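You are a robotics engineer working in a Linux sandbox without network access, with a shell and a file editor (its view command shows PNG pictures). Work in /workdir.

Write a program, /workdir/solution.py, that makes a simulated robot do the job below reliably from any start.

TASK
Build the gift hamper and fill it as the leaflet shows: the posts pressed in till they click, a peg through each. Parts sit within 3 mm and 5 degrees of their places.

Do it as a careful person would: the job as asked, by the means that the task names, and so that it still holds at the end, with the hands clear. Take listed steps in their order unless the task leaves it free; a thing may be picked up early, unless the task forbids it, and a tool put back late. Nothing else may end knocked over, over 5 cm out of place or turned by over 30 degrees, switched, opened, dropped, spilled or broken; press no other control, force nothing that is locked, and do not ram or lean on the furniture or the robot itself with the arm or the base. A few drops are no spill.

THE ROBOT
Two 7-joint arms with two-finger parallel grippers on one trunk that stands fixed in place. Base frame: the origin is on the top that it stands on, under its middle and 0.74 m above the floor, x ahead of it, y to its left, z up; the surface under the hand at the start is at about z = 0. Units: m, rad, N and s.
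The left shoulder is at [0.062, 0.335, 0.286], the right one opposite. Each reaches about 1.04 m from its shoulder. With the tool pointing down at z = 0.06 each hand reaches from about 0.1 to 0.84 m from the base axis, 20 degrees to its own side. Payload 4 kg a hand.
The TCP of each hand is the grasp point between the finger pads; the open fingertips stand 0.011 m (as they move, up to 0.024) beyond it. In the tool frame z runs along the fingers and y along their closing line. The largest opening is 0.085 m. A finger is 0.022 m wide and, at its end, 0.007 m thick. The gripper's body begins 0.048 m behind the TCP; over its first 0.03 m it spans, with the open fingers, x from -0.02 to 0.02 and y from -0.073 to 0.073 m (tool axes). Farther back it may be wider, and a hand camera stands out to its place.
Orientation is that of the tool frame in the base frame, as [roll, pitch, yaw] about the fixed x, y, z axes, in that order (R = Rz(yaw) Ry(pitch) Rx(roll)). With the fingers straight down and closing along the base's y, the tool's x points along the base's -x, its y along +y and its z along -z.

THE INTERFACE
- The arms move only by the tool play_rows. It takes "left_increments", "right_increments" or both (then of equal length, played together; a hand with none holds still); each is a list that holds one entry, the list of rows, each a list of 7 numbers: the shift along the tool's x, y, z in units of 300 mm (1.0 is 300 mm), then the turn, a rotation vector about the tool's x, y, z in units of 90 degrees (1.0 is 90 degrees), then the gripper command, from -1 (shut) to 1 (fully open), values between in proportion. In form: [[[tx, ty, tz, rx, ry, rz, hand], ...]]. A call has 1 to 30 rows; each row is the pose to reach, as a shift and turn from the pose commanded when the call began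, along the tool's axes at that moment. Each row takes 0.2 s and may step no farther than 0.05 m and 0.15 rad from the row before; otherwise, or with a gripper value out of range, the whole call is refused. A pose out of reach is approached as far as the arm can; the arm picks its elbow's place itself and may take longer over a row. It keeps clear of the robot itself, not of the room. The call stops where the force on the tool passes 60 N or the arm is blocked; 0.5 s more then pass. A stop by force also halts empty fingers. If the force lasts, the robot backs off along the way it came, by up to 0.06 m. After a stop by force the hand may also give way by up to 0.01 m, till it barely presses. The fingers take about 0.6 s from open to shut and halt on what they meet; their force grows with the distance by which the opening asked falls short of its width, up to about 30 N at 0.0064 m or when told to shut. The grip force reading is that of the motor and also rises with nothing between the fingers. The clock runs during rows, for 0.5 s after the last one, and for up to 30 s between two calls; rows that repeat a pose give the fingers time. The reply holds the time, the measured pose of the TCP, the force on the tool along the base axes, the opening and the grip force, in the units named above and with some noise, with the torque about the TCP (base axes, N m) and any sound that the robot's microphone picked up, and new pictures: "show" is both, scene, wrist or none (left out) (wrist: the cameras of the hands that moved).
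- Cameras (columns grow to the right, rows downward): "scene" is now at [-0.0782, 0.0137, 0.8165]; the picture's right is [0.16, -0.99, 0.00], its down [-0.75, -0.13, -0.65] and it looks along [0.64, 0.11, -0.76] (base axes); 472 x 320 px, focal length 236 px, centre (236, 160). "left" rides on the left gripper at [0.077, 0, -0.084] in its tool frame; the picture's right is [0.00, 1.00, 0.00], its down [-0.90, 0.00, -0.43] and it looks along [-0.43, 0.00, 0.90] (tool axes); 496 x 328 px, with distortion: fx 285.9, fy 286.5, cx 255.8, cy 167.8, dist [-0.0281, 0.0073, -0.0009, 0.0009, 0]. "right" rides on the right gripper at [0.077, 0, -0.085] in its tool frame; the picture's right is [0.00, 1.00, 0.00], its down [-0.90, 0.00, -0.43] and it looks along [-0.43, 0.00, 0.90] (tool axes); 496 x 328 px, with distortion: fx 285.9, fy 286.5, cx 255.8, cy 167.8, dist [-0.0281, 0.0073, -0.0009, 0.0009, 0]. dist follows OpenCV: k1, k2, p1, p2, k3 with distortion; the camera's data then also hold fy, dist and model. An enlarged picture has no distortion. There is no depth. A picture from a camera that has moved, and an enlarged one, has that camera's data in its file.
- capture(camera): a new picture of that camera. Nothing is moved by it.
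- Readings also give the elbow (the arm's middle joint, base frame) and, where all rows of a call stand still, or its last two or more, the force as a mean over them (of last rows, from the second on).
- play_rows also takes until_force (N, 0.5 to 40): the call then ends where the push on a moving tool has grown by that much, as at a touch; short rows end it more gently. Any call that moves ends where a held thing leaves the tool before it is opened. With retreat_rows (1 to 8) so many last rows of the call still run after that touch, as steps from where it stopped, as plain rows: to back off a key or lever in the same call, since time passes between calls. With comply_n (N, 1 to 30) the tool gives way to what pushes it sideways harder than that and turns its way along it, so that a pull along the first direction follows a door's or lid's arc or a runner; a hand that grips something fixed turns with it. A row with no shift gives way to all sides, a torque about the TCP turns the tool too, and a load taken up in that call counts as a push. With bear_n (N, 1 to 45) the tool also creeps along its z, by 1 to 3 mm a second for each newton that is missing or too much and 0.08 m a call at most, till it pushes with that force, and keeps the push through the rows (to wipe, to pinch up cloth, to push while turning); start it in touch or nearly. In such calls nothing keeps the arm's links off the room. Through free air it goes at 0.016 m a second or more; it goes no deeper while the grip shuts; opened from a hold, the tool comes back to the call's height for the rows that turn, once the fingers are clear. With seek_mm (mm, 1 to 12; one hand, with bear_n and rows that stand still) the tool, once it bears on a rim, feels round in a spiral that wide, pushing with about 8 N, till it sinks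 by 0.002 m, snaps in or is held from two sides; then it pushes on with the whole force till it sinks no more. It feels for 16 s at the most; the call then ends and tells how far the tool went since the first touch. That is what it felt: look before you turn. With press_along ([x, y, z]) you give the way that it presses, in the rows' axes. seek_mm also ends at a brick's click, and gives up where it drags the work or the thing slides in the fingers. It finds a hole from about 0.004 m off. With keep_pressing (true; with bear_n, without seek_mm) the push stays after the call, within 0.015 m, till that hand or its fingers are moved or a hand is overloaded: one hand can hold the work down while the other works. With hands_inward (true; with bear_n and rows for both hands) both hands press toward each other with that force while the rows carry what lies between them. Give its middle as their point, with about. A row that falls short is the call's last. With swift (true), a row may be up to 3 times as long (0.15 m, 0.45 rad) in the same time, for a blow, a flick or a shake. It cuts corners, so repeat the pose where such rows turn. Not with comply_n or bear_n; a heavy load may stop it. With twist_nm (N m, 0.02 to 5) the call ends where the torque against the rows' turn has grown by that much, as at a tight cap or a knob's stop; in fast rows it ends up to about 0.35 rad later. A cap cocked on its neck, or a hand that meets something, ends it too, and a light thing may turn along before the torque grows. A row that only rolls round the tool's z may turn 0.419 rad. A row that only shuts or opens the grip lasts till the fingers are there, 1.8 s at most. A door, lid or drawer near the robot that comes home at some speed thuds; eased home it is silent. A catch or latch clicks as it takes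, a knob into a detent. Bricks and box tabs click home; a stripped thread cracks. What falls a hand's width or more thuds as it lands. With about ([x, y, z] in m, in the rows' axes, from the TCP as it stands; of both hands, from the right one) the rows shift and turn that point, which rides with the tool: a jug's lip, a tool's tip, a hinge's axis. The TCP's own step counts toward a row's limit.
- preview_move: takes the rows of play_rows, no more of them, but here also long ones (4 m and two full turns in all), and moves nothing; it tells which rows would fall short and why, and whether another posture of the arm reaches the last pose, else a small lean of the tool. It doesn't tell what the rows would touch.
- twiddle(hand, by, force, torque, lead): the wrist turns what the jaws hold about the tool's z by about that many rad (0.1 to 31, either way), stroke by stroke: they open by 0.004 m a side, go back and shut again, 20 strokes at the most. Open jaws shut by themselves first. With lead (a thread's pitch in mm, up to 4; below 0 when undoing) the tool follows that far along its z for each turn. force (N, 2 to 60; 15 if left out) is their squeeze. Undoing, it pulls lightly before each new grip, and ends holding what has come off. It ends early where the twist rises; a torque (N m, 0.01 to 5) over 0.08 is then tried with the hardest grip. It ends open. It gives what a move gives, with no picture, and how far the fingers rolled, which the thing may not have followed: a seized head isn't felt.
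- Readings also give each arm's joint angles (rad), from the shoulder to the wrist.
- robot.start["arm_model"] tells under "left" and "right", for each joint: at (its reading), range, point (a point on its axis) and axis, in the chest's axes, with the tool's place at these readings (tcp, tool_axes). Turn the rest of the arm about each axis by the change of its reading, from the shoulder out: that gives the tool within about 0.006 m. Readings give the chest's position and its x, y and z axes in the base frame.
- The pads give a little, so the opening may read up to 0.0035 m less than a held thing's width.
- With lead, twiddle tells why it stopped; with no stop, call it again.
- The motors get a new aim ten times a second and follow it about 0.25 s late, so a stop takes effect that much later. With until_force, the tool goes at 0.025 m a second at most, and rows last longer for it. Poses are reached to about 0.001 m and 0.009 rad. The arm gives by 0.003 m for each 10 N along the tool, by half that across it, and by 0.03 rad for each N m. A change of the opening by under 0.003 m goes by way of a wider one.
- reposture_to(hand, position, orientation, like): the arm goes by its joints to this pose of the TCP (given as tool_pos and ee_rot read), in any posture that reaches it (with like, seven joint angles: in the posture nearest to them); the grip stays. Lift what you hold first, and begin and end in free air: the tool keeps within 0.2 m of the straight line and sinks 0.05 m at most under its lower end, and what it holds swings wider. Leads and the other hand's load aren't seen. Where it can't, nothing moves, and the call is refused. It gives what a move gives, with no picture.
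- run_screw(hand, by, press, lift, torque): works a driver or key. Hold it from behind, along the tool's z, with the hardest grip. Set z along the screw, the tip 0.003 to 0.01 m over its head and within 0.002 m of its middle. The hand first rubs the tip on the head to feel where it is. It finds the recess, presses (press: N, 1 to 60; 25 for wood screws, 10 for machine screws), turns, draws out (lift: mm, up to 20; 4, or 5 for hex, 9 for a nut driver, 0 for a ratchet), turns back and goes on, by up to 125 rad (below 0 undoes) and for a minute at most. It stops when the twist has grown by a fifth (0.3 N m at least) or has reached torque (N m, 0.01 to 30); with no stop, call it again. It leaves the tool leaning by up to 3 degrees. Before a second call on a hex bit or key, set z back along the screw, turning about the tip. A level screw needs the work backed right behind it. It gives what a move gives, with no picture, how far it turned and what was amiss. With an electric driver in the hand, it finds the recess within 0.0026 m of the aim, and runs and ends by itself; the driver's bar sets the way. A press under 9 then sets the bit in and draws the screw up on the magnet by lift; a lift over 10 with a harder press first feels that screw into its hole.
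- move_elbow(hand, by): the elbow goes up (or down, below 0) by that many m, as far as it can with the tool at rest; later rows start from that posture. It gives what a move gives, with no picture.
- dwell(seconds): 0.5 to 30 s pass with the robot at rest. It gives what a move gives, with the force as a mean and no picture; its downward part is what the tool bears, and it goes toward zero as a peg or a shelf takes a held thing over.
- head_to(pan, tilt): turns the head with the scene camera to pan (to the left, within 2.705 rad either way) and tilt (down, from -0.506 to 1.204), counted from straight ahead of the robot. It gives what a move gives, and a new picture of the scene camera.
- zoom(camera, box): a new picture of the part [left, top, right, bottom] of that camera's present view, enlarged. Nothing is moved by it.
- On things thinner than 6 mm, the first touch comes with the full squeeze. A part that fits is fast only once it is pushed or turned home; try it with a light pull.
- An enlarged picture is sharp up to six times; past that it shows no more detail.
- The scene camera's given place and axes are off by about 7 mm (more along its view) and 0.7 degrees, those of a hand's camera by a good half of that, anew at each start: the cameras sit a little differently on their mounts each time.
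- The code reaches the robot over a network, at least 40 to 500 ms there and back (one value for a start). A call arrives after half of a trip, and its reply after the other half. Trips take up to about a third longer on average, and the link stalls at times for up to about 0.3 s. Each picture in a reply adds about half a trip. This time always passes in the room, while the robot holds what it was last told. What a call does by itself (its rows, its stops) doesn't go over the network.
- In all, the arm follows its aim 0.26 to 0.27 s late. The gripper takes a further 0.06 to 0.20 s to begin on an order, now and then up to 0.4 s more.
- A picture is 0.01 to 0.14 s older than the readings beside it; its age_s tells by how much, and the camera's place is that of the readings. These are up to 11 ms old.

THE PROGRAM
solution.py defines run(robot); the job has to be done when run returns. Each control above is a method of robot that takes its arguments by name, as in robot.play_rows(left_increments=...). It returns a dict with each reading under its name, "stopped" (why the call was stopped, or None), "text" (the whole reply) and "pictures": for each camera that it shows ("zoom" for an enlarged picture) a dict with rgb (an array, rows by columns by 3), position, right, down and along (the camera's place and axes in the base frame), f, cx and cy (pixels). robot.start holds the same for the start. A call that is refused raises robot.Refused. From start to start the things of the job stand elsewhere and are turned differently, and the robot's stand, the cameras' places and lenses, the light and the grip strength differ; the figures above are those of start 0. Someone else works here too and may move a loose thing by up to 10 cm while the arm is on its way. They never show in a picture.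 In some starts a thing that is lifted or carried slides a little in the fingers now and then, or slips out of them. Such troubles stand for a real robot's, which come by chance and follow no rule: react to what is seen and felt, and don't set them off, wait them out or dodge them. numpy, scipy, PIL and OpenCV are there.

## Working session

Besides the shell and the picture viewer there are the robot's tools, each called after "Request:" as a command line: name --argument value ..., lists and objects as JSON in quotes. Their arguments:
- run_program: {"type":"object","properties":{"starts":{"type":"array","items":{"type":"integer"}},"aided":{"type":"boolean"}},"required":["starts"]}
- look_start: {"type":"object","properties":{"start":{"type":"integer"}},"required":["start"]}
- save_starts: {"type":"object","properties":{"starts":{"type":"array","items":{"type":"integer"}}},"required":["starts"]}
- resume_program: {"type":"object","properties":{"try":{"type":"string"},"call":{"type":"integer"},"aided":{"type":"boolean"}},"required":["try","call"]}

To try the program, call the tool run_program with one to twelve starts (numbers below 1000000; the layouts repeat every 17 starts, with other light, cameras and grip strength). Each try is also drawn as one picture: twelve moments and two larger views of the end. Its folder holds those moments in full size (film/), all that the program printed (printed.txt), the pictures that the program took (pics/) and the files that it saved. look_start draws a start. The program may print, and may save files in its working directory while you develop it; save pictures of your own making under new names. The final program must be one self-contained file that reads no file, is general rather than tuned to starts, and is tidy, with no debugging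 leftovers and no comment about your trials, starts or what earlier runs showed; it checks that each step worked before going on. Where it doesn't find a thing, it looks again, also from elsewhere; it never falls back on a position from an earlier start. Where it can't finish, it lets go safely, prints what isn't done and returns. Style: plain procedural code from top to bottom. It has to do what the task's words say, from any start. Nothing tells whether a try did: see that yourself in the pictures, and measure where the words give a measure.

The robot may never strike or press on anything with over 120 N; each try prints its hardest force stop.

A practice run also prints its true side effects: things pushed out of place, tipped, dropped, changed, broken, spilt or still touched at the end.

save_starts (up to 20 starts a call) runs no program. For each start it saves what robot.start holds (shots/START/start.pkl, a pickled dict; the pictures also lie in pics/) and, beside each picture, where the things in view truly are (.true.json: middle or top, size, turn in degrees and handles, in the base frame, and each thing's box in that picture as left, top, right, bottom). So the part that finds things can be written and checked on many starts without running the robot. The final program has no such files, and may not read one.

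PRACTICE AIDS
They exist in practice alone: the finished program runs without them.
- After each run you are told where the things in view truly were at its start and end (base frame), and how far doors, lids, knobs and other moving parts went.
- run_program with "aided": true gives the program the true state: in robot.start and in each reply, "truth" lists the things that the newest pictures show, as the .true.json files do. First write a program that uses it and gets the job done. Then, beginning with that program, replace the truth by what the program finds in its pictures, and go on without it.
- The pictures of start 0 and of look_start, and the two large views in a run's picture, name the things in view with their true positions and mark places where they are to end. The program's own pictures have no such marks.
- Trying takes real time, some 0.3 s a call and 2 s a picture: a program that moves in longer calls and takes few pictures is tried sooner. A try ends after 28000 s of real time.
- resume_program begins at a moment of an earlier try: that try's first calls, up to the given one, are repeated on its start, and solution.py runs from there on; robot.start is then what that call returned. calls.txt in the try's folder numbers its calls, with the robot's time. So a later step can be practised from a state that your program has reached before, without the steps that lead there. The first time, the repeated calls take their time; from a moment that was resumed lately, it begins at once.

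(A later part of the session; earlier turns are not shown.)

```bash
cd /workdir && cat src/30_shapes.py src/40_vision.py
```

```text
# ---------------------------------------------------------------- the parts' shapes

ROUNDING = 0.15  # the edges are eased, so that they show a little inside the drawing


def block(length, width, bottom, top, x=0.0, y=0.0):
    return [(x - length / 2, y - width / 2, bottom), (x + length / 2, y + width / 2, top)]


def corners(low, high):
    return np.array(list(itertools.product(*zip(low, high))))


def carve(blocks, cuts):
    """The boxes that fill the blocks less the cuts, and their outer edges as (from, to, outward)."""
    blocks, cuts = np.array(blocks, float).reshape(-1, 2, 3), np.array(cuts, float).reshape(-1, 2, 3)
    planes = [np.unique(np.r_[blocks[..., a].ravel(), cuts[..., a].ravel()]) for a in range(3)]
    middles = np.stack(np.meshgrid(*[(p[1:] + p[:-1]) / 2 for p in planes], indexing="ij"), -1)[..., None, :]
    full = [((middles > b[:, 0]) & (middles < b[:, 1])).all(-1).any(-1) for b in (blocks, cuts)]
    full = full[0] & ~full[1]
    edges = []
    for a, b, c in ((0, 1, 2), (1, 2, 0), (2, 0, 1)):
        cells = np.pad(full.transpose(a, b, c), 1)
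        for j, k in itertools.product(range(len(planes[b])), range(len(planes[c]))):
            round_edge = cells[:, j:j + 2, k:k + 2].reshape(-1, 4)
            corner = np.where(round_edge.sum(1) == 1, round_edge.argmax(1), -1)
            for which, run_of in itertools.groupby(range(len(corner)), corner.__getitem__):
                if which >= 0:
                    run_of, edge = list(run_of), np.zeros((3, 3))
                    edge[:2, a] = planes[a][run_of[0] - 1], planes[a][run_of[-1]]
                    edge[:, b] = planes[b][j], planes[b][j], 1 - 2 * (which // 2)
                    edge[:, c] = planes[c][k], planes[c][k], 1 - 2 * (which % 2)
                    edges.append(edge)
    boxes = []
    for cell in np.argwhere(full):
        if full[tuple(cell)]:
            end = cell + 1
            for a in range(3):
                while end[a] < full.shape[a] and full[tuple(map(slice, cell, end + np.eye(3, dtype=int)[a]))].all():
                    end[a] += 1
            full[tuple(map(slice, cell, end))] = False
            boxes.append([[planes[a][i[a]] for a in range(3)] for i in (cell, end)])
    return boxes, edges


def outline(corners, height):
    """The edges of a level polygon round the part's middle."""
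    corners = np.c_[corners, np.full(len(corners), height)]
    return [np.array([a, b, np.r_[(a + b)[:2] / norm((a + b)[:2]), 1]])
            for a, b in zip(corners, np.roll(corners, -1, 0))]


def ring(radius, height):
    angles = np.linspace(0, 2 * np.pi, 48, endpoint=False)
    return outline(radius * np.c_[np.cos(angles), np.sin(angles)], height)


def disc(radius, bottom, top):
    """Boxes that nearly fill a cylinder."""
    return [block(2 * radius * np.cos(a), 2 * radius * np.sin(a), bottom, top) for a in (0.3, 0.62, 0.95, 1.27)]


def shape(colour, blocks=(), cuts=(), fill=(), lines=(), face=None, spacing=2.0):
    """A part as it lies on the table: points along its edges, and boxes that fill it."""
    boxes, edges = carve(blocks, cuts) if blocks else ([], [])
    points, tangents, outward = [], [], []
    for a, b, out in edges + list(lines):
        count = max(1, int((norm(b - a) - 1) / spacing))
        for part in (np.arange(count) + 1) / (count + 1):
            points.append(a + part * (b - a) - ROUNDING * out)
            tangents.append((b - a) / norm(b - a))
            outward.append(out)
    boxes = np.array(list(boxes) + list(fill)) * MM
    inside = np.random.default_rng(0).uniform(boxes[:, 0].min(0), boxes[:, 1].max(0), (4000, 1, 3))
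    inside = inside[((inside > boxes[:, 0]) & (inside < boxes[:, 1])).all(2).any(1), 0]
    return {"colour": colour, "colours": {colour}, "inside": inside[:150], "skin": inside[:150], "boxes": boxes,
            "points": np.array(points) * MM, "tangents": np.array(tangents), "outward": np.array(outward),
            "corners": corners(boxes[:, 0].min(0), boxes[:, 1].max(0)),
            "face": boxes[:, 1, 2].max() if face is None else face * MM}


def tray(height, grooves):
    return shape("bamboo", [block(160, 124, 5, height), block(147, 111, 0, 5)],
                 [block(148, 112, 9, height)] + [block(a, b, 9, height, x) for a, b, x in grooves], spacing=3)


def tea_bar(colour):
    """A box with a white label, of which the middle part is the same either way round."""
    return shape(colour, [block(104, 43, 0, 24)], lines=[np.array([(-20, y, 24.15), (20, y, 24.15), UP]) for y in (-14, 14)])


def lid():
    """A board with a foot, a knob and a printed border."""
    border = [outline(np.multiply(((-1, -1), (1, -1), (1, 1), (-1, 1)), (72 + side, 53.4 + side)), 11.65)
              for side in (-0.4, 0.7)]
    return shape("bamboo", [block(160, 124, 5, 11.5), block(147, 111, 0, 5)], fill=disc(9, 11.5, 28.5),
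                 lines=sum(border, []), face=11.5, spacing=3)


def jar(colour, honey):
    model = shape(colour, fill=disc(23.6, 3.5, 27) + disc(19.6, 0, 41.7), face=42,
                  lines=ring(20, 42) + ring(20.1, 33) + ring(24, 3.5))
    return {**model, "colours": {colour, honey}, "skin": model["skin"] * (0.75, 0.75, 0) + 0.042 * UP}


def peg():
    """A square bar with tapered tips."""
    half, tip = 4.65, 2.8
    eighth = (((0, half, half), (19.6, half, half), (0, 1, 1)), ((19.6, half, half), (25, tip, tip), (0.3, 1, 1)),
              ((25, 0, tip), (25, tip, tip), (1, 0, 1)), ((25, tip, 0), (25, tip, tip), (1, 1, 0)))
    return shape("bamboo", fill=[block(39, 9, 0, 9), block(50, 5.4, 1.8, 7.2)], spacing=0.7,
                 lines=[np.multiply(edge, signs) + np.outer((4.5, 4.5, 0), UP)
                        for edge in eighth for signs in itertools.product((-1, 1), repeat=3)])


def finger_pads():
    """The sharp edges of the open fingers' pads, in the tool's frame."""
    lines = (((10.8, 49.5, -25), (10.8, 49.5, 5)), ((10.8, 44.37, -25), (10.8, 44.37, 5)),
             ((10.8, 44.7, -26.2), (10.8, 49.2, -26.2)), ((-11.2, 42.85, -20), (-11.2, 42.85, 6)),
             ((-7, 42.85, 11.3), (7, 42.85, 11.3)))
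    return shape("charcoal", fill=[block(20, 20, -90, -80)], spacing=1,
                 lines=[np.array([a, b, (0, 0, 0)]) * (1, side, 1) for a, b in lines for side in (-1, 1)])


def leaflet_stand():
    """A board that leans back from its foot, on a base plate."""
    foot, top, back = ([(x, y, z) for y in (-213, 213)] for x, z in ((0, 3), (150, 262), (195, 3)))
    lines = [foot, top, back, *zip(foot, top), *zip(foot, back)]
    steps = [[(0.57 * z - 10, -225, z), (160, 225, z + 38)] for z in range(0, 266, 38)]
    return shape("white", fill=steps + [block(215, 450, 0, 4, 97)], spacing=8,
                 lines=[np.array([a, b, (0, 0, 0)]) for a, b in lines])


POST_X = 88  # the mortises, from the plinth's middle
POST_TOP = np.array([93, 0, 6]) * MM
SLOTS = (-39, -13, 13, 39)  # the rack's slots, from its middle
SHAPES = {
    "pads": finger_pads(),
    "stand": leaflet_stand(),
    "rack": shape("charcoal", [block(140, 104, 0, 14)], [block(140, 5, 5, 14, 0, y) for y in SLOTS], spacing=4),
    "plinth": shape("rosewood", [block(210, 140, 0, 16)],
                    [block(148.4, 112.4, 11, 16)] + [block(12.6, 22.6, 4, 16, x) for x in (-POST_X, POST_X)],
                    spacing=3),
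    "deep tray": tray(59, [(154, 5, 0), (5, 118, 0)]),
    "shallow tray": tray(41, [(5, 118, -25.3), (5, 118, 25.3)]),
    "long divider": shape("rosewood", [block(153, 4, 0, 30)], [block(5, 4, 15, 30)]),
    "short divider": shape("rosewood", [block(117, 4, 0, 30)], [block(5, 4, 0, 15)]),
    "plain divider": shape("bamboo", [block(117, 4, 0, 25)]),
    "dark jar": jar("red", "brown"),
    "pale jar": jar("yellow", "yellow"),
    "red bar": tea_bar("red"),
    "green bar": tea_bar("green"),
    "blue bar": tea_bar("blue"),
    "lid": lid(),
    "post": shape("rosewood", [block(186, 22, 0, 12), block(140, 34, 0, 12, -11)], [block(10.4, 10, 0, 12, 78.2)]),
    "rail": shape("rosewood", [block(220, 34, 0, 14)], [block(13.2, 23.2, 0, 14, x) for x in (-POST_X, POST_X)]),
    "peg": peg(),
}


def middle_of(kind, place=np.eye(4)):
    return apply(place, SHAPES[kind]["corners"].mean(0))


def turned_over(kind):
    return about(middle_of(kind), (np.pi, 0, 0))
# ---------------------------------------------------------------- pictures

def camera_of(picture):
    axes = np.transpose([picture["right"], picture["down"], picture["along"]])
    return pose(picture["position"], Rotation.from_matrix(axes).as_rotvec())


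def read_cameras(start):
    STATE["scene"] = {"given mount": np.eye(4), "mount": np.eye(4)}
    for hand in HANDS:
        picture = start["pictures"][hand]
        STATE[hand]["given mount"] = STATE[hand]["mount"] = inverse(tool(hand)) @ camera_of(picture)
        STATE[hand]["whole view"] = as_view(hand, picture)


def as_view(camera, picture):
    """A picture with the tool's pose as it was taken."""
    return {"camera": camera, "image": np.asarray(picture["rgb"], np.float32), "f": picture["f"],
            "middle": np.array([picture["cx"], picture["cy"]]) - 0.5, "blockers": [], "clear": None,
            "tool": camera_of(picture) @ inverse(STATE[camera]["given mount"])}


def blockers(hand, place):
    """The fingers and what they hold, which hide a part of the hand's picture."""
    found = [(place, finger_boxes(reading(hand, "opening")) + [[-1 * MM], [1 * MM]])]
    if STATE[hand]["held"]:
        found.append((place @ STATE[hand]["in hand"], SHAPES[STATE[hand]["held"]["kind"]]["boxes"]))
    elif STATE[other_hand(hand)]["held"]:
        found.append(bodies(other_hand(hand), tool(other_hand(hand)))[0])
    return found


def look(robot, hand, *things):
    """A picture of the hand's camera, enlarged as far as it still shows these things, if any are named."""
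    whole = {**STATE[hand]["whole view"], "tool": tool(hand)}
    size = np.array(whole["image"].shape[1::-1])
    low, high = np.zeros(2), size
    if things:
        places = pixels(whole, np.concatenate([apply(place, SHAPES[kind]["corners"]) for kind, place in things]))
        low, high = np.clip(places.min(0) - 35, 0, size), np.clip(places.max(0) + 35, 0, size)
        span = size * np.clip(((high - low) / size).max(), 0.35, 1)
        low = np.clip((low + high - span) / 2, 0, size - span)
        high = low + span
    view = as_view(hand, robot.zoom(camera=hand, box=[int(v) for v in (*low, *high)])["pictures"]["zoom"])
    view["blockers"] = blockers(hand, view["tool"])
    STATE[hand]["tool"] = view["tool"]
    return view


def eye(view):
    return view["tool"] @ STATE[view["camera"]]["mount"]


def pixels(view, points):
    seen = apply(inverse(eye(view)), points)
    return view["f"] * seen[..., :2] / np.maximum(seen[..., 2:], 1e-3) + view["middle"]


def in_picture(view, places, border=3):
    return ((places > border) & (places < np.array(view["image"].shape[1::-1]) - 1 - border)).all(-1)


def colours_at(image, places):
    places = places.astype(np.float32)
    return cv2.remap(image, places[..., 0], places[..., 1], cv2.INTER_LINEAR, borderMode=cv2.BORDER_REPLICATE)


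def finger_boxes(opening):
    """The fingers and their links, in the tool's frame."""
    tip, gap = tip_length(opening) / MM, opening / 2 / MM
    boxes = []
    for side in (-1, 1):
        for width, inner, outer, near, far in ((22, 0, 7.2, 0, 38), (22, 7, 14, 6.5, 38), (30, -3, 30, 38, 58),
                                               (40, -8, 42, 58, 80)):
            boxes.append(block(width, outer - inner, tip - far, tip - near, 0, side * (gap + (inner + outer) / 2)))
    return np.array(boxes) * MM


def hidden(points, source, place, boxes):
    """Which points lie behind these boxes, which stand at this pose, as seen from the source."""
    back = inverse(place)
    start = apply(back, points)
    way = apply(back, source) - start
    way = 1 / np.where(np.abs(way) < 1e-9, 1e-9, way)
    ends = (boxes[None] - start[:, None, None]) * way[:, None, None]
    enter, leave = ends.min(2).max(2), ends.max(2).min(2)
    return ((enter < leave) & (leave > 0) & (enter < 1)).any(1)


def unexplained(view, known):
    """The pixels that show neither the hand, nor its load, nor one of these things."""
    mask = np.ones(view["image"].shape[:2], np.uint8)
    for place, boxes in view["blockers"] + [(place, SHAPES[kind]["boxes"]) for kind, place in known if kind != "stand"]:
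        for box in boxes:
            cv2.fillConvexPoly(mask, cv2.convexHull(pixels(view, apply(place, corners(*box))).astype(np.int32)), 0)
    return mask.astype(np.float32)


def covered(view, points, others):
    """Which points the picture does not show: they are outside it, or behind the fingers or other things."""
    source, middle = eye(view)[:3, 3], points.mean(0)
    way, size = (source - middle) / norm(source - middle), norm(points - middle, 1).max()
    lost = ~in_picture(view, pixels(view, points), 5)
    for place, boxes in view["blockers"] + [(place, SHAPES[kind]["boxes"]) for kind, place in others]:
        if norm(np.cross(place[:3, 3] - middle, way)) < size + norm(np.abs(boxes).max((0, 1))) and not lost.all():
            lost[~lost] = hidden(points[~lost], source, place, boxes)
    return lost


# ---------------------------------------------------------------- fitting a shape's edges to pictures

def edge_samples(kind, place, view, others):
    """The part's visible edge points in the picture, their normals there, and how they shift across
    the edge (px) when the part moves along and about its own axes."""
    model = SHAPES[kind]
    lifted = apply(place, model["points"] + 0.45 * MM * model["outward"])
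    pieces = [(piece, place @ at) for piece, at in model.get("pieces", [(kind, np.eye(4))])]
    keep = np.flatnonzero(~covered(view, lifted, pieces + others) | (kind in ("pads", "stand")))
    into = inverse(eye(view)) @ place
    points = model["points"][keep]
    seen, ways = apply(into, points), model["tangents"][keep] @ into[:3, :3].T
    flat_seen = seen[:, :2] / seen[:, 2:]
    along = ways[:, :2] - flat_seen * ways[:, 2:]
    long_enough = norm(along, 1) > 0.25
    normals = np.c_[-along[:, 1], along[:, 0]] / np.maximum(norm(along, 1), 1e-6)[:, None]
    pull = np.c_[normals, -(normals * flat_seen).sum(1)] * view["f"] / seen[:, 2:]
    own = pull @ into[:3, :3]
    samples = {"index": keep, "at": view["f"] * flat_seen + view["middle"], "normal": normals,
               "part": np.c_[own, np.cross(points, own)], "scale": view["f"] / seen[:, 2]}
    return {key: value[long_enough] for key, value in samples.items()}


def edge_profiles(view, samples, reach):
    """The picture's slope across each edge point, in half pixels from -reach to reach."""
    across = np.arange(-2 * reach - 4, 2 * reach + 5) / 2
    places = samples["at"][:, None] + across[None, :, None] * samples["normal"][:, None]
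    along = samples["normal"][:, None, ::-1] * (1, -1)
    strip = sum(colours_at(view["image"], places + step * along) for step in (-2, -1, 0, 1, 2)) / 5
    slope = (strip[:, 6:-2] - strip[:, 2:-6] + 0.5 * (strip[:, 7:-1] - strip[:, 1:-7])
             + strip[:, 5:-3] - strip[:, 3:-5]) / 4.5
    grey = slope.mean(2, keepdims=True)
    steep = np.sqrt((grey[..., 0] ** 2) + 2 * ((slope - grey) ** 2).sum(2))
    if view["clear"] is not None:  # an edge whose crest is masked goes with its flanks
        crest, uphill = np.indices(steep.shape)[1], np.sign(np.gradient(steep, axis=1)).astype(int)
        for _ in range(5):
            crest = np.clip(crest + np.take_along_axis(uphill, crest, 1), 0, steep.shape[1] - 1)
        steep *= np.take_along_axis(colours_at(view["clear"], places[:, 4:-4]), crest, 1)
    return steep, strip[:, 4:-4].mean(2)


def edge_strength(steep, brightness):
    return steep ** 2 / (steep ** 2 + (1.5 + 0.025 * brightness) ** 2)


def nearest_edges(view, samples, reach):
    """The offset (px) of the best edge near each point, and its strength from 0 to 1."""
    steep, brightness = edge_profiles(view, samples, reach + 1)
    offsets = (np.arange(1, steep.shape[1] - 1) - (steep.shape[1] - 1) / 2) / 2
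    before, here, after = steep[:, :-2], steep[:, 1:-1], steep[:, 2:]
    merit = ((here > before) & (here >= after)) * here * np.exp(-2 * (offsets / reach) ** 2)
    best = np.arange(len(steep)), merit.argmax(1)
    bend = np.minimum(before[best] + after[best] - 2 * here[best], -1e-6)
    offset = offsets[best[1]] + np.clip(0.25 * (before[best] - after[best]) / bend, -0.25, 0.25)
    return offset, edge_strength(here[best], brightness[:, 1:-1][best]) * (merit[best] > 0)


def search(kind, place, view, spread, others):
    """The pose within about this spread (along and about the part's axes) that lays most edges on edges."""
    samples = edge_samples(kind, place, view, others)
    if len(samples["at"]) < 8:
        return place
    samples = {key: value[::len(value) // 300 + 1] for key, value in samples.items()}
    shift = samples["part"] @ spread
    reach = int(np.clip(2.5 * np.percentile(norm(shift, 1), 90), 4, 70))
    strength = edge_strength(*edge_profiles(view, samples, reach))
    strength = strength - 0.8 * cv2.blur(strength, (21, 1))
    chance = np.random.default_rng(0)
    trials, rows = chance.normal(size=(2500, 6)), np.arange(len(shift))
    for width in (0.3, 0.15, 0.07, 0.03):
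        blur = max(1.0, 2 * 0.7 * width * np.median(norm(shift, 1)))
        smooth = cv2.GaussianBlur(cv2.dilate(strength, np.ones((1, 2 * int(blur / 2) + 1))), (0, 1), blur)
        columns = np.clip(np.rint(2 * (trials @ shift.T + reach)).astype(int), 0, 4 * reach)
        merit = smooth[rows, columns].mean(1) - 0.002 * (trials ** 2).sum(1)
        best = trials[np.argsort(-merit)[:25]]
        trials = np.r_[best, np.repeat(best, 40, 0) + width * chance.normal(size=(1000, 6))]
    return place @ pose(*np.split(spread @ best[0], 2))


def edge_weights(offset, strength, width):
    return strength ** 2 / (1 + (offset / width) ** 2) ** 2


def refine(kind, place, views, spread, others, anchor):
    """Least squares on the nearest edges, held to the anchor pose by the spread.
    Returns the pose and the share of the visible edges that the pictures bear out."""
    support = 0.0
    for reach, width in ((3, 2.0), (3, 1.2), (2, 0.9), (2, 0.9)):
        off = inverse(place) @ anchor
        matrix, right = np.eye(6), np.linalg.solve(spread, np.r_[off[:3, 3], turn_of(off)])
        found = []
        for view in views:
            samples = edge_samples(kind, place, view, others)
            if len(samples["at"]):
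                offset, strength = nearest_edges(view, samples, reach)
                shift, weight = samples["part"] @ spread, 0.5 * edge_weights(offset, strength, width)
                matrix += shift.T @ (shift * weight[:, None])
                right += shift.T @ (offset * weight)
                found += list(strength * (np.abs(offset) < np.maximum(1.0, 0.4 * MM * samples["scale"])))
        place = place @ pose(*np.split(spread @ np.linalg.solve(matrix, right), 2))
        support = np.sum(found) / (len(found) + 5)
    return place, support


def fit(kind, place, views, spread, others=(), frame=None):
    """Fits the part to the views. The spread is along and about the axes of the frame; without one, along
    and about the base's axes at the part."""
    into = inverse(place) @ (pose(place[:3, 3]) if frame is None else frame)
    turn = into[:3, :3]
    spread = np.block([[turn, np.cross(into[:3, 3], turn.T).T], [np.zeros((3, 3)), turn]]) * np.maximum(spread, 1e-5)
    return refine(kind, search(kind, place, views[0], spread, list(others)), views, spread, list(others), place)


def level(shift, turn):
    """The spread of a part that lies flat."""
    return shift, shift, 0, 0, 0, turn


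def seat_camera(view):
    """Shifts the camera on its hand till the open fingers show where they should."""
    pads, support = fit("pads", view["tool"], [view], (0.005, 0.005, 0.005, 0, 0, 0.008), frame=view["tool"])
    if support > 0.6:
        STATE[view["camera"]]["mount"] = inverse(pads) @ eye(view)


def fit_mounts(parts, views):
    """Finds where the cameras truly sit on the hands, from views of the fingers and of parts that lie flat."""
    places = [place for _, place in parts] + [view["tool"] for view in views]
    sightings = []
    for count, view in enumerate(views):
        for number, (kind, place) in [*enumerate(parts), (len(parts) + count, ("pads", view["tool"]))]:
            others = parts[:number] + parts[number + 1:]
            if len(edge_samples(kind, place, view, others)["at"]) > 0.25 * len(SHAPES[kind]["points"]):
                spread = np.array((0.004, 0.004, 0.002, 0.006, 0.006, 0.02)) * (0.2 if kind == "pads" else 1)
                apparent, support = fit(kind, place, [view], spread, others)
                samples = edge_samples(kind, apparent, view, others)
                if support > 0.55:
                    offset, strength = nearest_edges(view, samples, 2)
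                    sightings.append((view, number, SHAPES[kind]["points"][samples["index"]], samples["normal"],
                                      samples["at"] + offset[:, None] * samples["normal"],
                                      edge_weights(offset, strength, 0.9) * (3 if kind == "pads" else 1)))
    spread = np.r_[np.tile(np.repeat((0.005, 0.008), 3), 2), np.tile(level(0.02, 0.1), len(parts)),
                   np.zeros(6 * len(views))] + 1e-7
    for step in range(12):
        matrix, right = np.eye(len(spread)), np.zeros(len(spread))
        for number, hand in enumerate(HANDS):
            off = inverse(STATE[hand]["mount"]) @ STATE[hand]["given mount"]
            right[6 * number:6 * number + 6] = np.r_[off[:3, 3], turn_of(off)] / spread[:6]
        for view, number, points, normals, found, weight in sightings:
            into = inverse(eye(view)) @ places[number]
            seen = apply(into, points)
            miss = ((found - pixels(view, apply(places[number], points))) * normals).sum(1)
            pull = np.c_[normals, -(normals * seen[:, :2]).sum(1) / seen[:, 2]] * view["f"] / seen[:, 2:]
            own = pull @ into[:3, :3]
            which = np.r_[6 * HANDS.index(view["camera"]) + np.arange(6), 12 + 6 * number + np.arange(6)]
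            shift = np.c_[-pull, -np.cross(seen, pull), own, np.cross(points, own)] * spread[which]
            if step > 2:
                weight = weight / (1 + (miss / 0.7) ** 2) / (1 + np.average(miss ** 2, weights=weight) / 0.64)
            matrix[np.ix_(which, which)] += shift.T @ (shift * weight[:, None])
            right[which] += shift.T @ (miss * weight)
        changes = [pose(c[:3], c[3:]) for c in (np.linalg.solve(matrix, right) * spread).reshape(-1, 6)]
        for hand, change in zip(HANDS, changes):
            STATE[hand]["mount"] = STATE[hand]["mount"] @ change
        places = [place @ change for place, change in zip(places, changes[2:])]
    return places[:len(parts)]
```

```bash
cd /workdir && cat src/50_finding.py src/55_detect.py src/57_locate.py
```

```text
# ---------------------------------------------------------------- finding parts in a picture

# Colours as (log red/green, log blue/green, log brightness), less those of the mat.
TINTS = (("mat", 0, 0, -0.1), ("rosewood", 0.49, -0.03, -0.35), ("bamboo", 0.34, -0.2, 0.15),
         ("red", 1.05, 0.03, -0.25), ("red", 0.68, 0.08, 0.25), ("yellow", 0.36, -0.75, 0.2),
         ("brown", 0.72, -0.5, -0.55), ("green", -0.16, -0.27, -0.15), ("blue", -0.13, 0.39, -0.2),
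         ("charcoal", 0.18, 0.18, -0.85), ("white", 0.22, 0.08, 0.6))
BENCH = np.array([[0.33, -0.47], [0.88, 0.76]])  # the corners of the region that is searched
CELL = 2 * MM


def tints(image):
    logs = np.log(cv2.GaussianBlur(image, (0, 0), 0.7) + 6)
    return np.dstack([logs[..., 0] - logs[..., 1], logs[..., 2] - logs[..., 1], logs.mean(2)])


def read_mat(view):
    tint = tints(view["image"])
    STATE[view["camera"]]["mat"] = np.median(tint[(tint[..., 0] < -0.08) & (tint[..., 2] > 3.8)], 0)


def share(view, colour):
    """How surely each pixel has this colour."""
    if "shares" not in view:
        tint = tints(view["image"]) - STATE[view["camera"]]["mat"]
        far = np.array([(((tint - t[1:]) / (0.1, 0.1, 0.4)) ** 2).sum(2) for t in TINTS], np.float32)
        likely = np.exp(0.5 * (far.min(0) - far))
        view["shares"] = likely / likely.sum(0)
    return view["shares"][[t[0] == colour for t in TINTS]].sum(0)


def colour_match(kind, place, view, others):
    """The share of the part's visible surface that has its colour; labels and glare count for neither."""
    points = apply(place, SHAPES[kind]["skin"])
    places = pixels(view, points[~covered(view, points, others)])[None]
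    if not places.size:
        return 0.0
    own, white = (colours_at(share(view, colour), places).sum() for colour in (SHAPES[kind]["colour"], "white"))
    return (own + 0.1 * white) / (places.shape[1] - 0.8 * white + 1)


def plan_view(view, layers, height, middle, yaw, reach):
    """The layers as they would look from straight above, if all lay at this height; also the plan's pose."""
    frame = flat(*middle, height, yaw) @ flat(-reach, -reach)
    into = inverse(eye(view)) @ frame
    lens = np.array([[view["f"], 0, view["middle"][0]], [0, view["f"], view["middle"][1]], [0, 0, 1]])
    size = int(2 * reach / CELL)
    return cv2.warpPerspective(layers, lens @ (into[:3, [0, 1, 3]] * (CELL, CELL, 1)), (size, size),
                               flags=cv2.INTER_LINEAR | cv2.WARP_INVERSE_MAP), frame


def likely_places(kind, view, known, count):
    """The poses on the table where an oblong of the part's size and colour stands out best."""
    model, source, along = SHAPES[kind], eye(view)[:3, 3], eye(view)[:3, 2]
    middle, reach = (source - along * source[2] / min(along[2], -0.5))[:2], 0.85 * source[2]
    length, width = np.rint(np.ptp(model["corners"], axis=0)[:2] / CELL).astype(int) | 1
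    clear = unexplained(view, known)
    grey = np.log(cv2.GaussianBlur(view["image"].mean(2), (0, 0), 0.7) + 6)
    own = share(view, model["colour"])
    layers = np.dstack([clear, clear * own, clear * share(view, "white"), grey])
    found = []
    for yaw in np.arange(0, np.pi, max(0.07, 6 / length) if length != width else np.pi):
        plan, frame = plan_view(view, layers, model["face"], middle, yaw, reach)
        inner, outer = (cv2.boxFilter(plan, -1, (length + more, width + more), normalize=False) for more in (0, 6))
        merit = inner[..., 1] / (inner[..., 0] - 0.6 * inner[..., 2] + 0.1 * length * width)
        merit -= 0.6 * (outer - inner)[..., 1] / ((outer - inner)[..., 0] + 10)
        for axis, along, across in ((0, length, width), (1, width, length)):
            edge = np.minimum(1, 8 * np.abs(np.gradient(plan[..., 3], axis=axis))
                              + 3 * np.abs(np.gradient(plan[..., 1], axis=axis))) * (plan[..., 0] > 0.99)
            edge = cv2.blur(edge, (along, 1) if axis == 0 else (1, along))
            merit += 0.2 * (np.roll(edge, across // 2, axis) + np.roll(edge, -(across // 2), axis))
        merit *= inner[..., 0] > 0.6 * length * width
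        for row, column in np.argwhere((merit > 0.55) & (merit == cv2.dilate(merit, np.ones((9, 9))))):
            spot = apply(frame, (column * CELL, row * CELL, 0))[:2]
            if (spot > BENCH[0]).all() and (spot < BENCH[1]).all():
                found.append((merit[row, column], *spot, yaw))
    best = []
    for merit, x, y, yaw in sorted(found, reverse=True):
        if len(best) < count and all(np.hypot(x - b[0], y - b[1]) > 0.012 or abs(np.sin(yaw - b[2])) > 0.3 for b in best):
            best.append((x, y, yaw))
    return [flat(x, y, 0, yaw) for x, y, yaw in best]


def visible(kind, place, view, others=()):
    """The share of the part that the picture shows."""
    return 1 - covered(view, apply(place, SHAPES[kind]["skin"]), list(others)).mean()


def stands_out(kind, place, view):
    """The share of the table just round the part that has another colour than the part."""
    bounds = apply(place, SHAPES[kind]["corners"]) - place[:3, 3]
    hull = cv2.convexHull(bounds[:, :2].astype(np.float32))[:, 0]
    rim = np.concatenate([np.linspace(a, b, 8) + 0.005 * (b - a)[::-1] * (1, -1) / (norm(b - a) + 1e-9)
                          for a, b in zip(hull, np.roll(hull, -1, 0))])
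    points = np.c_[rim + place[:2, 3], np.zeros(len(rim))]
    places = pixels(view, points[~covered(view, points, [(kind, place)])])[None]
    return 1 - colours_at(share(view, SHAPES[kind]["colour"]), places).mean() if places.size else 1.0


def judge(kind, place, views, others):
    """Fits the part to each view that shows it; returns the best pose and the mean merit."""
    fits = []
    for view in views:
        weight = visible(kind, place, view, others)
        if weight > 0.5:
            seen, support = fit(kind, place, [view], level(0.003, 0.03), others)
            merit = support * colour_match(kind, seen, view, others) * stands_out(kind, seen, view) ** 0.5
            fits.append((merit, weight ** 3, seen))
    if not fits:
        return place, 0.0
    merits, weights, places = zip(*fits)
    return places[np.argmax(np.multiply(merits, weights))], np.average(merits, weights=weights)


def overlap(first, second):
    depth = -gap(first[1], SHAPES[first[0]]["boxes"], second[1], SHAPES[second[0]]["boxes"])
    return depth > (0.03 if second[0] == "stand" else 0.004)


def candidates(kind, views, count, known):
    """Places on the table where such a part may lie, each with its merit."""
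    found = []
    for view in views:
        for place in likely_places(kind, view, known, count):
            if not any(overlap((kind, place), other) for other in known):
                turns = (0, np.pi) if kind == "post" else (0,)
                place, support = max((fit(kind, place @ flat(0, 0, 0, turn), [view], level(0.005, 0.06), known)
                                      for turn in turns), key=lambda result: result[1])
                if (support * colour_match(kind, place, view, known) > 0.25
                        and all(apart(place, other)[0] > 0.004 for _, other, _ in found)):
                    found.append((kind, *judge(kind, place, views, known)))
    return found


def in_slot(kind, place, views):
    """The pose and merit of such a divider in this slot of the rack."""
    fits = []
    for view in views:
        if visible(kind, place, view) > 0.8:
            seen, support = fit(kind, place, [view], (0.003, 0.0015, 0, 0, 0, 0.015), scenery(kind="rack"), place)
            fits.append((seen, support * colour_match(kind, seen, view, scenery(kind="rack"))))
    return (max(fits, key=lambda result: result[1])[0], np.mean([merit for _, merit in fits])) if fits else (place, 0)


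def missing_parts():
    """The parts whose place is not known, and that should stand as they were laid out."""
    return [part for part in STATE["parts"] if part["pose"] is None and part["lost at"] is None]


def detect_dividers(views):
    """Shares the missing dividers out among the rack's slots."""
    missing = [part for part in missing_parts() if "divider" in part["kind"]]
    for _, rack in scenery(kind="rack") if missing else ():
        slots = [rack @ flat(0, y * MM, 5 * MM) for y in SLOTS]
        slots = [slot for slot in slots if all(
            apart(slot, place)[0] > 0.013 for kind, place in scenery() if "divider" in kind)]
        fits = [[in_slot(part["kind"], slot, views) for slot in slots] for part in missing]
        for row, column in zip(*linear_sum_assignment([[-merit for _, merit in row] for row in fits])):
            if fits[row][column][1] > 0.25:
                missing[row]["pose"] = fits[row][column][0]


def detect(views, kinds):
    """Gives the missing parts of these kinds the best places that do not overlap a known thing."""
    wanted = [part["kind"] for part in missing_parts() if part["kind"] in kinds]
    found = [candidate for kind in sorted(set(wanted))
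             for candidate in candidates(kind, views, 2 + wanted.count(kind), scenery())]
    for kind, place, merit in sorted(found, key=lambda candidate: -candidate[2]):
        missing = [part for part in missing_parts() if part["kind"] == kind]
        if missing and merit > (0.2 if kind == "rack" else 0.3) and not any(
                overlap((kind, place), other) or apart(place, other[1])[0] < 0.004 for other in scenery()):
            missing[0]["pose"] = place


def new_part(kind, place=None):
    return {"kind": kind, "pose": place, "built": False, "lost at": None, "doubted": False}


def find_stands(view):
    """The leaflets stand before the arms' shoulders, the left one facing the robot, the right one the parts."""
    for middle in (flat(0.13, 0.35), flat(0.38, -0.16, 0, np.pi)):
        fits = [fit("stand", middle @ flat(x, y, 0, yaw), [view], (0.015, 0.015, 0.004, 0.008, 0.008, 0.05))
                for x in (-0.04, 0, 0.04) for y in (-0.04, 0, 0.04) for yaw in (-0.15, 0, 0.15)]
        place = max(fits, key=lambda result: result[1])[0]
        STATE["parts"].append(new_part("stand", flat(*place[:2, 3], 0, yaw_of(place))))


# ---------------------------------------------------------------- finding a part that has fallen, however it lies

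RESTS = [pose(turn=np.pi / 2 * np.array(turn)) for turn in  # each side of a part can be down
         ((0, 0, 0), (2, 0, 0), (1, 0, 0), (-1, 0, 0), (0, 1, 0), (0, -1, 0))]


def render(view, bodies):
    """For each pixel the depth of the table or of the nearest body, and the body's number (-1 for the table)."""
    rows, columns = np.indices(view["image"].shape[:2])
    rays = np.dstack([(np.dstack([columns, rows]) - view["middle"]) / view["f"], np.ones(rows.shape)])
    depth, which = eye(view)[2, 3] / np.maximum(-rays @ eye(view)[2, :3], 0.1), np.full(rows.shape, -1)
    for number, (place, boxes) in enumerate(bodies):
        into = inverse(place) @ eye(view)
        for box in boxes:
            places = pixels(view, apply(place, corners(*box)))
            low, high = np.clip([places.min(0), places.max(0) + 2], 0, rows.shape[::-1]).astype(int)
            window = np.s_[low[1]:high[1], low[0]:high[0]]
            ends = (box - into[:3, 3])[:, None, None] / (rays[window] @ into[:3, :3].T + 1e-12)
            near, far = ends.min(0).max(2), ends.max(0).min(2)
            hit = (0 < near) & (near < far) & (near < depth[window])
            depth[window][hit], which[window][hit] = near[hit], number
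    return depth.astype(np.float32), which


def smooth_at(view, depth):
    """Which pixels of a rendered depth picture are on no edge."""
    return np.abs(cv2.Laplacian(1 / depth, -1)) < 0.8 / view["f"]


def edge_distances(view, wanted):
    """For faint, plain and strong edges among the wanted pixels, and for each of eight directions, how far
    it is (px) to the nearest such edge."""
    image = cv2.GaussianBlur(np.log(view["image"] + 60), (0, 0), 0.7)
    right, down = (125 * cv2.Sobel(image, -1, *order) for order in ((1, 0), (0, 1)))
    sine, cosine = (cv2.GaussianBlur(term.sum(2), (0, 0), 1) for term in (-2 * right * down, down ** 2 - right ** 2))
    along = [wanted & (np.cos(np.arctan2(sine, cosine) - angle) > 0.8) for angle in np.arange(8) * np.pi / 4]
    edges = [cv2.Canny(np.int16(right), np.int16(down), low, 1.4 * low, L2gradient=True) > 0 for low in (18, 36, 64)]
    return np.array([[cv2.distanceTransform(np.uint8(~(edge & way)), cv2.DIST_L2, 5) for way in along] for edge in edges])


def read_clues(kind, view, known):
    """What a picture tells of a missing part: the colours and the edges that no known thing accounts for."""
    colours = SHAPES[kind]["colours"]
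    depth, which = render(view, [(place, SHAPES[other]["boxes"]) for other, place in known] + view["blockers"])
    alike = [number for number, (other, _) in enumerate(known) if other == "stand" or colours & SHAPES[other]["colours"]]
    mat = cv2.erode(np.uint8(share(view, "mat") > 0.7) | (which >= 0), np.ones((3, 3)))
    table = cv2.fillConvexPoly(np.zeros_like(mat), cv2.convexHull(cv2.findNonZero(mat)), 1)
    telling = cv2.erode(table & ~np.isin(which, alike), np.ones((5, 5)))
    own = sum(share(view, colour) for colour in colours)
    new = cv2.erode(table & smooth_at(view, depth), np.ones((4, 4))) > 0
    return {"view": view, "depth": depth, "colour": own * telling - (1 - own - share(view, "white")),
            "new": new, "distances": edge_distances(view, new)}


def seen_at(clue, turns, shifts, points):
    """For many poses: the points in the camera's axes, their pixels, and whether nothing known hides them."""
    view, into = clue["view"], inverse(eye(clue["view"])).astype(np.float32)
    seen = points.astype(np.float32) @ (into[:3, :3] @ turns).transpose(0, 2, 1) + apply(into, shifts)[:, None]
    slopes = seen[..., :2] / seen[..., 2:]
    places = np.clip(np.float32(view["f"]) * slopes + np.float32(view["middle"] + 0.5), 0, None).astype(np.int32)
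    rows, columns = (np.minimum(places[..., 1 - axis], clue["depth"].shape[axis] - 1) for axis in (0, 1))
    inside = (rows % (clue["depth"].shape[0] - 1) > 0) & (columns % (clue["depth"].shape[1] - 1) > 0)
    return slopes, rows, columns, inside & (seen[..., 2] < clue["depth"][rows, columns] + 0.003)


def colour_merits(kind, clues, turns, shifts, count):
    """For many poses, how far the pictures' colours speak for the part."""
    merits = 0
    for clue in clues:
        _, rows, columns, shown = seen_at(clue, turns, shifts, SHAPES[kind]["inside"][:count])
        merits += (clue["colour"][rows, columns] * shown).mean(1)
    return merits / len(clues)


def edge_merits(kind, clues, turns, shifts, count, blur):
    """For many poses, how well the part's edges fall within the blur (px) of the pictures' new edges."""
    model, merits = SHAPES[kind], 0
    some = np.linspace(0, len(model["points"]) - 1, count).astype(int)
    points, tangents, outward = (model[key][some].astype(np.float32) for key in ("points", "tangents", "outward"))
    for clue in clues:
        if blur not in clue:
            near = np.exp(-0.5 * (clue["distances"] / blur) ** 2).mean(0)
            clue[blur] = np.array([layer - (cv2.blur(layer, (25, 25)) + 0.1) * clue["new"] for layer in near])
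        slopes, rows, columns, shown = seen_at(clue, turns, shifts, points)
        camera = eye(clue["view"]).astype(np.float32)
        shown &= ((((camera[:3, 3] - shifts)[:, None] @ turns) - points) * outward > 0).any(2)
        ways = tangents @ turns.transpose(0, 2, 1) @ camera[:3, :3]
        along = ways[..., :2] - slopes * ways[..., 2:]
        direction = np.rint(np.arctan2(along[..., 1], along[..., 0]) * (8 / np.pi)).astype(np.int32) % 8
        merits += (clue[blur][direction, rows, columns] * shown).mean(1)
    return merits / len(clues)


def height_map(known):
    """The height of the known things over each square millimetre of the table."""
    heights = np.zeros(np.ptp(BENCH / MM, axis=0).astype(int)[::-1], np.float32)
    boxes = [apply(place, corners(*box)) for kind, place in known for box in SHAPES[kind]["boxes"]]
    for box in sorted(boxes, key=lambda box: box[:, 2].max()):
        cv2.fillConvexPoly(heights, cv2.convexHull(np.int32((box[:, :2] - BENCH[0]) / MM)), box[:, 2].max())
    return heights


def scatter(kind, region, heights, chance, count=20000):
    """Random poses of the part in the region, flat or leaning, on the table or on top of what is there."""
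    model = SHAPES[kind]
    odds = 1 / np.ptp(model["corners"], axis=0)[[2, 2, 1, 1, 0, 0]]
    rests = np.array(RESTS)[chance.choice(6, count, p=odds / odds.sum()), :3, :3]
    leans = chance.normal(size=(count, 3)) * (1, 1, 0) * chance.choice((0, 0.15, 0.5), (count, 1))
    spins = np.outer(chance.uniform(0, 2 * np.pi, count), UP)
    turns = np.float32((Rotation.from_rotvec(spins) * Rotation.from_rotvec(leans)).as_matrix() @ rests)
    shifts = np.c_[chance.uniform(*region, (count, 2)), np.zeros(count)] - turns @ middle_of(kind)
    points = np.float32(model["points"][::len(model["points"]) // 80 + 1]) @ turns.transpose(0, 2, 1)
    cells = np.int32((points[..., :2] + np.float32(shifts[:, None, :2] - BENCH[0])) / MM)
    under = heights[cells[..., 1].clip(0, len(heights) - 1), cells[..., 0].clip(0, heights.shape[1] - 1)]
    on_table, on_top = -points[..., 2].min(1), (under - points[..., 2]).max(1)
    shifts[:, 2] = on_table + (on_top - on_table) * np.minimum(1, chance.uniform(0, 4, count))
    return turns, np.float32(shifts)


def best_of(merits, count, *arrays):
    order = np.argsort(-merits)[:count]
    return [array[order] for array in arrays]


def locate(kind, views, region, known, hints):
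    """The pose in the region, or near one of the hints, that the pictures bear out best, and its merit."""
    clues, heights = [read_clues(kind, view, known) for view in views], height_map(known)
    chance, found = np.random.default_rng(), [(hint[None, :3, :3], hint[None, :3, 3]) for hint in 8 * hints]
    for _ in range(25):
        turns, shifts = scatter(kind, region, heights, chance)
        colours = colour_merits(kind, clues, turns, shifts, 10)
        turns, shifts, colours = best_of(colours.clip(None, 0.3) + chance.uniform(0, 0.3, len(turns)), 5000,
                                         turns, shifts, colours)
        found.append(best_of(edge_merits(kind, clues, turns, shifts, 40, 5) + 0.25 * colours, 24, turns, shifts))
    turns, shifts = map(np.concatenate, zip(*found))
    middle, sizes = middle_of(kind), np.ptp(SHAPES[kind]["corners"], axis=0)
    radii = np.sqrt(sizes @ sizes - sizes ** 2) / 2
    for blur, stride, keep in ((5, 4, 400), (5, 3, 300), (5, 3, 200), (3, 2, 150), (3, 2, 100), (3, 1.5, 80),
                               (2, 1, 60), (2, 1, 40), (1.3, 0.6, 30), (1.3, 0.4, 30), (1.3, 0.3, 30)):
        steps = chance.normal(size=(len(turns), 60, 6)) * stride * MM * np.linspace(0, 1.5, 60)[:, None]
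        tried = turns.repeat(60, 0) @ Rotation.from_rotvec(steps[..., 3:].reshape(-1, 3) / radii).as_matrix()
        moves = (shifts + turns @ middle).repeat(60, 0) + steps[..., :3].reshape(-1, 3) - tried @ middle
        tried, moves = np.float32(tried), np.float32(moves)
        merits = edge_merits(kind, clues, tried, moves, 80, blur) + 0.25 * colour_merits(kind, clues, tried, moves, 30)
        best = merits.reshape(-1, 60).argmax(1) + 60 * np.arange(len(turns))
        turns, shifts, merits = best_of(merits[best], keep, tried[best], moves[best], merits[best])
    return pose(shifts[0], Rotation.from_matrix(turns[0]).as_rotvec()), merits[0]


def underside(kind, place):
    return min(lowest(place, SHAPES[kind]["boxes"]), apply(place, SHAPES[kind]["points"])[:, 2].min())


def lies_flat(kind, place):
    return np.abs(place[2, :3]).max() > 0.99999 and underside(kind, place) < 0.006


def label_shown(place, views):
    """How clearly the views show a bar's label on the top that it has in this pose."""
    points = apply(place, np.mgrid[-10:11:4, -10:11:4, 24:25].reshape(3, -1).T * MM)
    return sum(colours_at(share(view, "white"), pixels(view, points)[None]).mean() - 0.25
               for view in views if unit(eye(view)[:3, 3] - points[0]) @ place[:3, 2] > 0.2)


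def settle(kind, place, views):
    """Settles what a part's edges leave open: a jar's spin, a bar's upper side, and whether it lies quite flat."""
    if "jar" in kind:
        place = place @ flat(0, 0, 0, np.arctan2(place[2, 1], place[2, 0]))
    if "bar" in kind:
        place = max(place, place @ turned_over(kind), key=lambda place: label_shown(place, views))
    side = np.abs(place[2, :3]).argmax()
    lean = np.cross(place[:3, side] * np.sign(place[2, side]), UP)
    level_place = about(middle_of(kind, place), lean) @ place
    if norm(lean) < (0.15 if kind == "peg" else 0.08) and underside(kind, level_place) < 0.002:
        return raised(level_place, -underside(kind, level_place))
    return place
```

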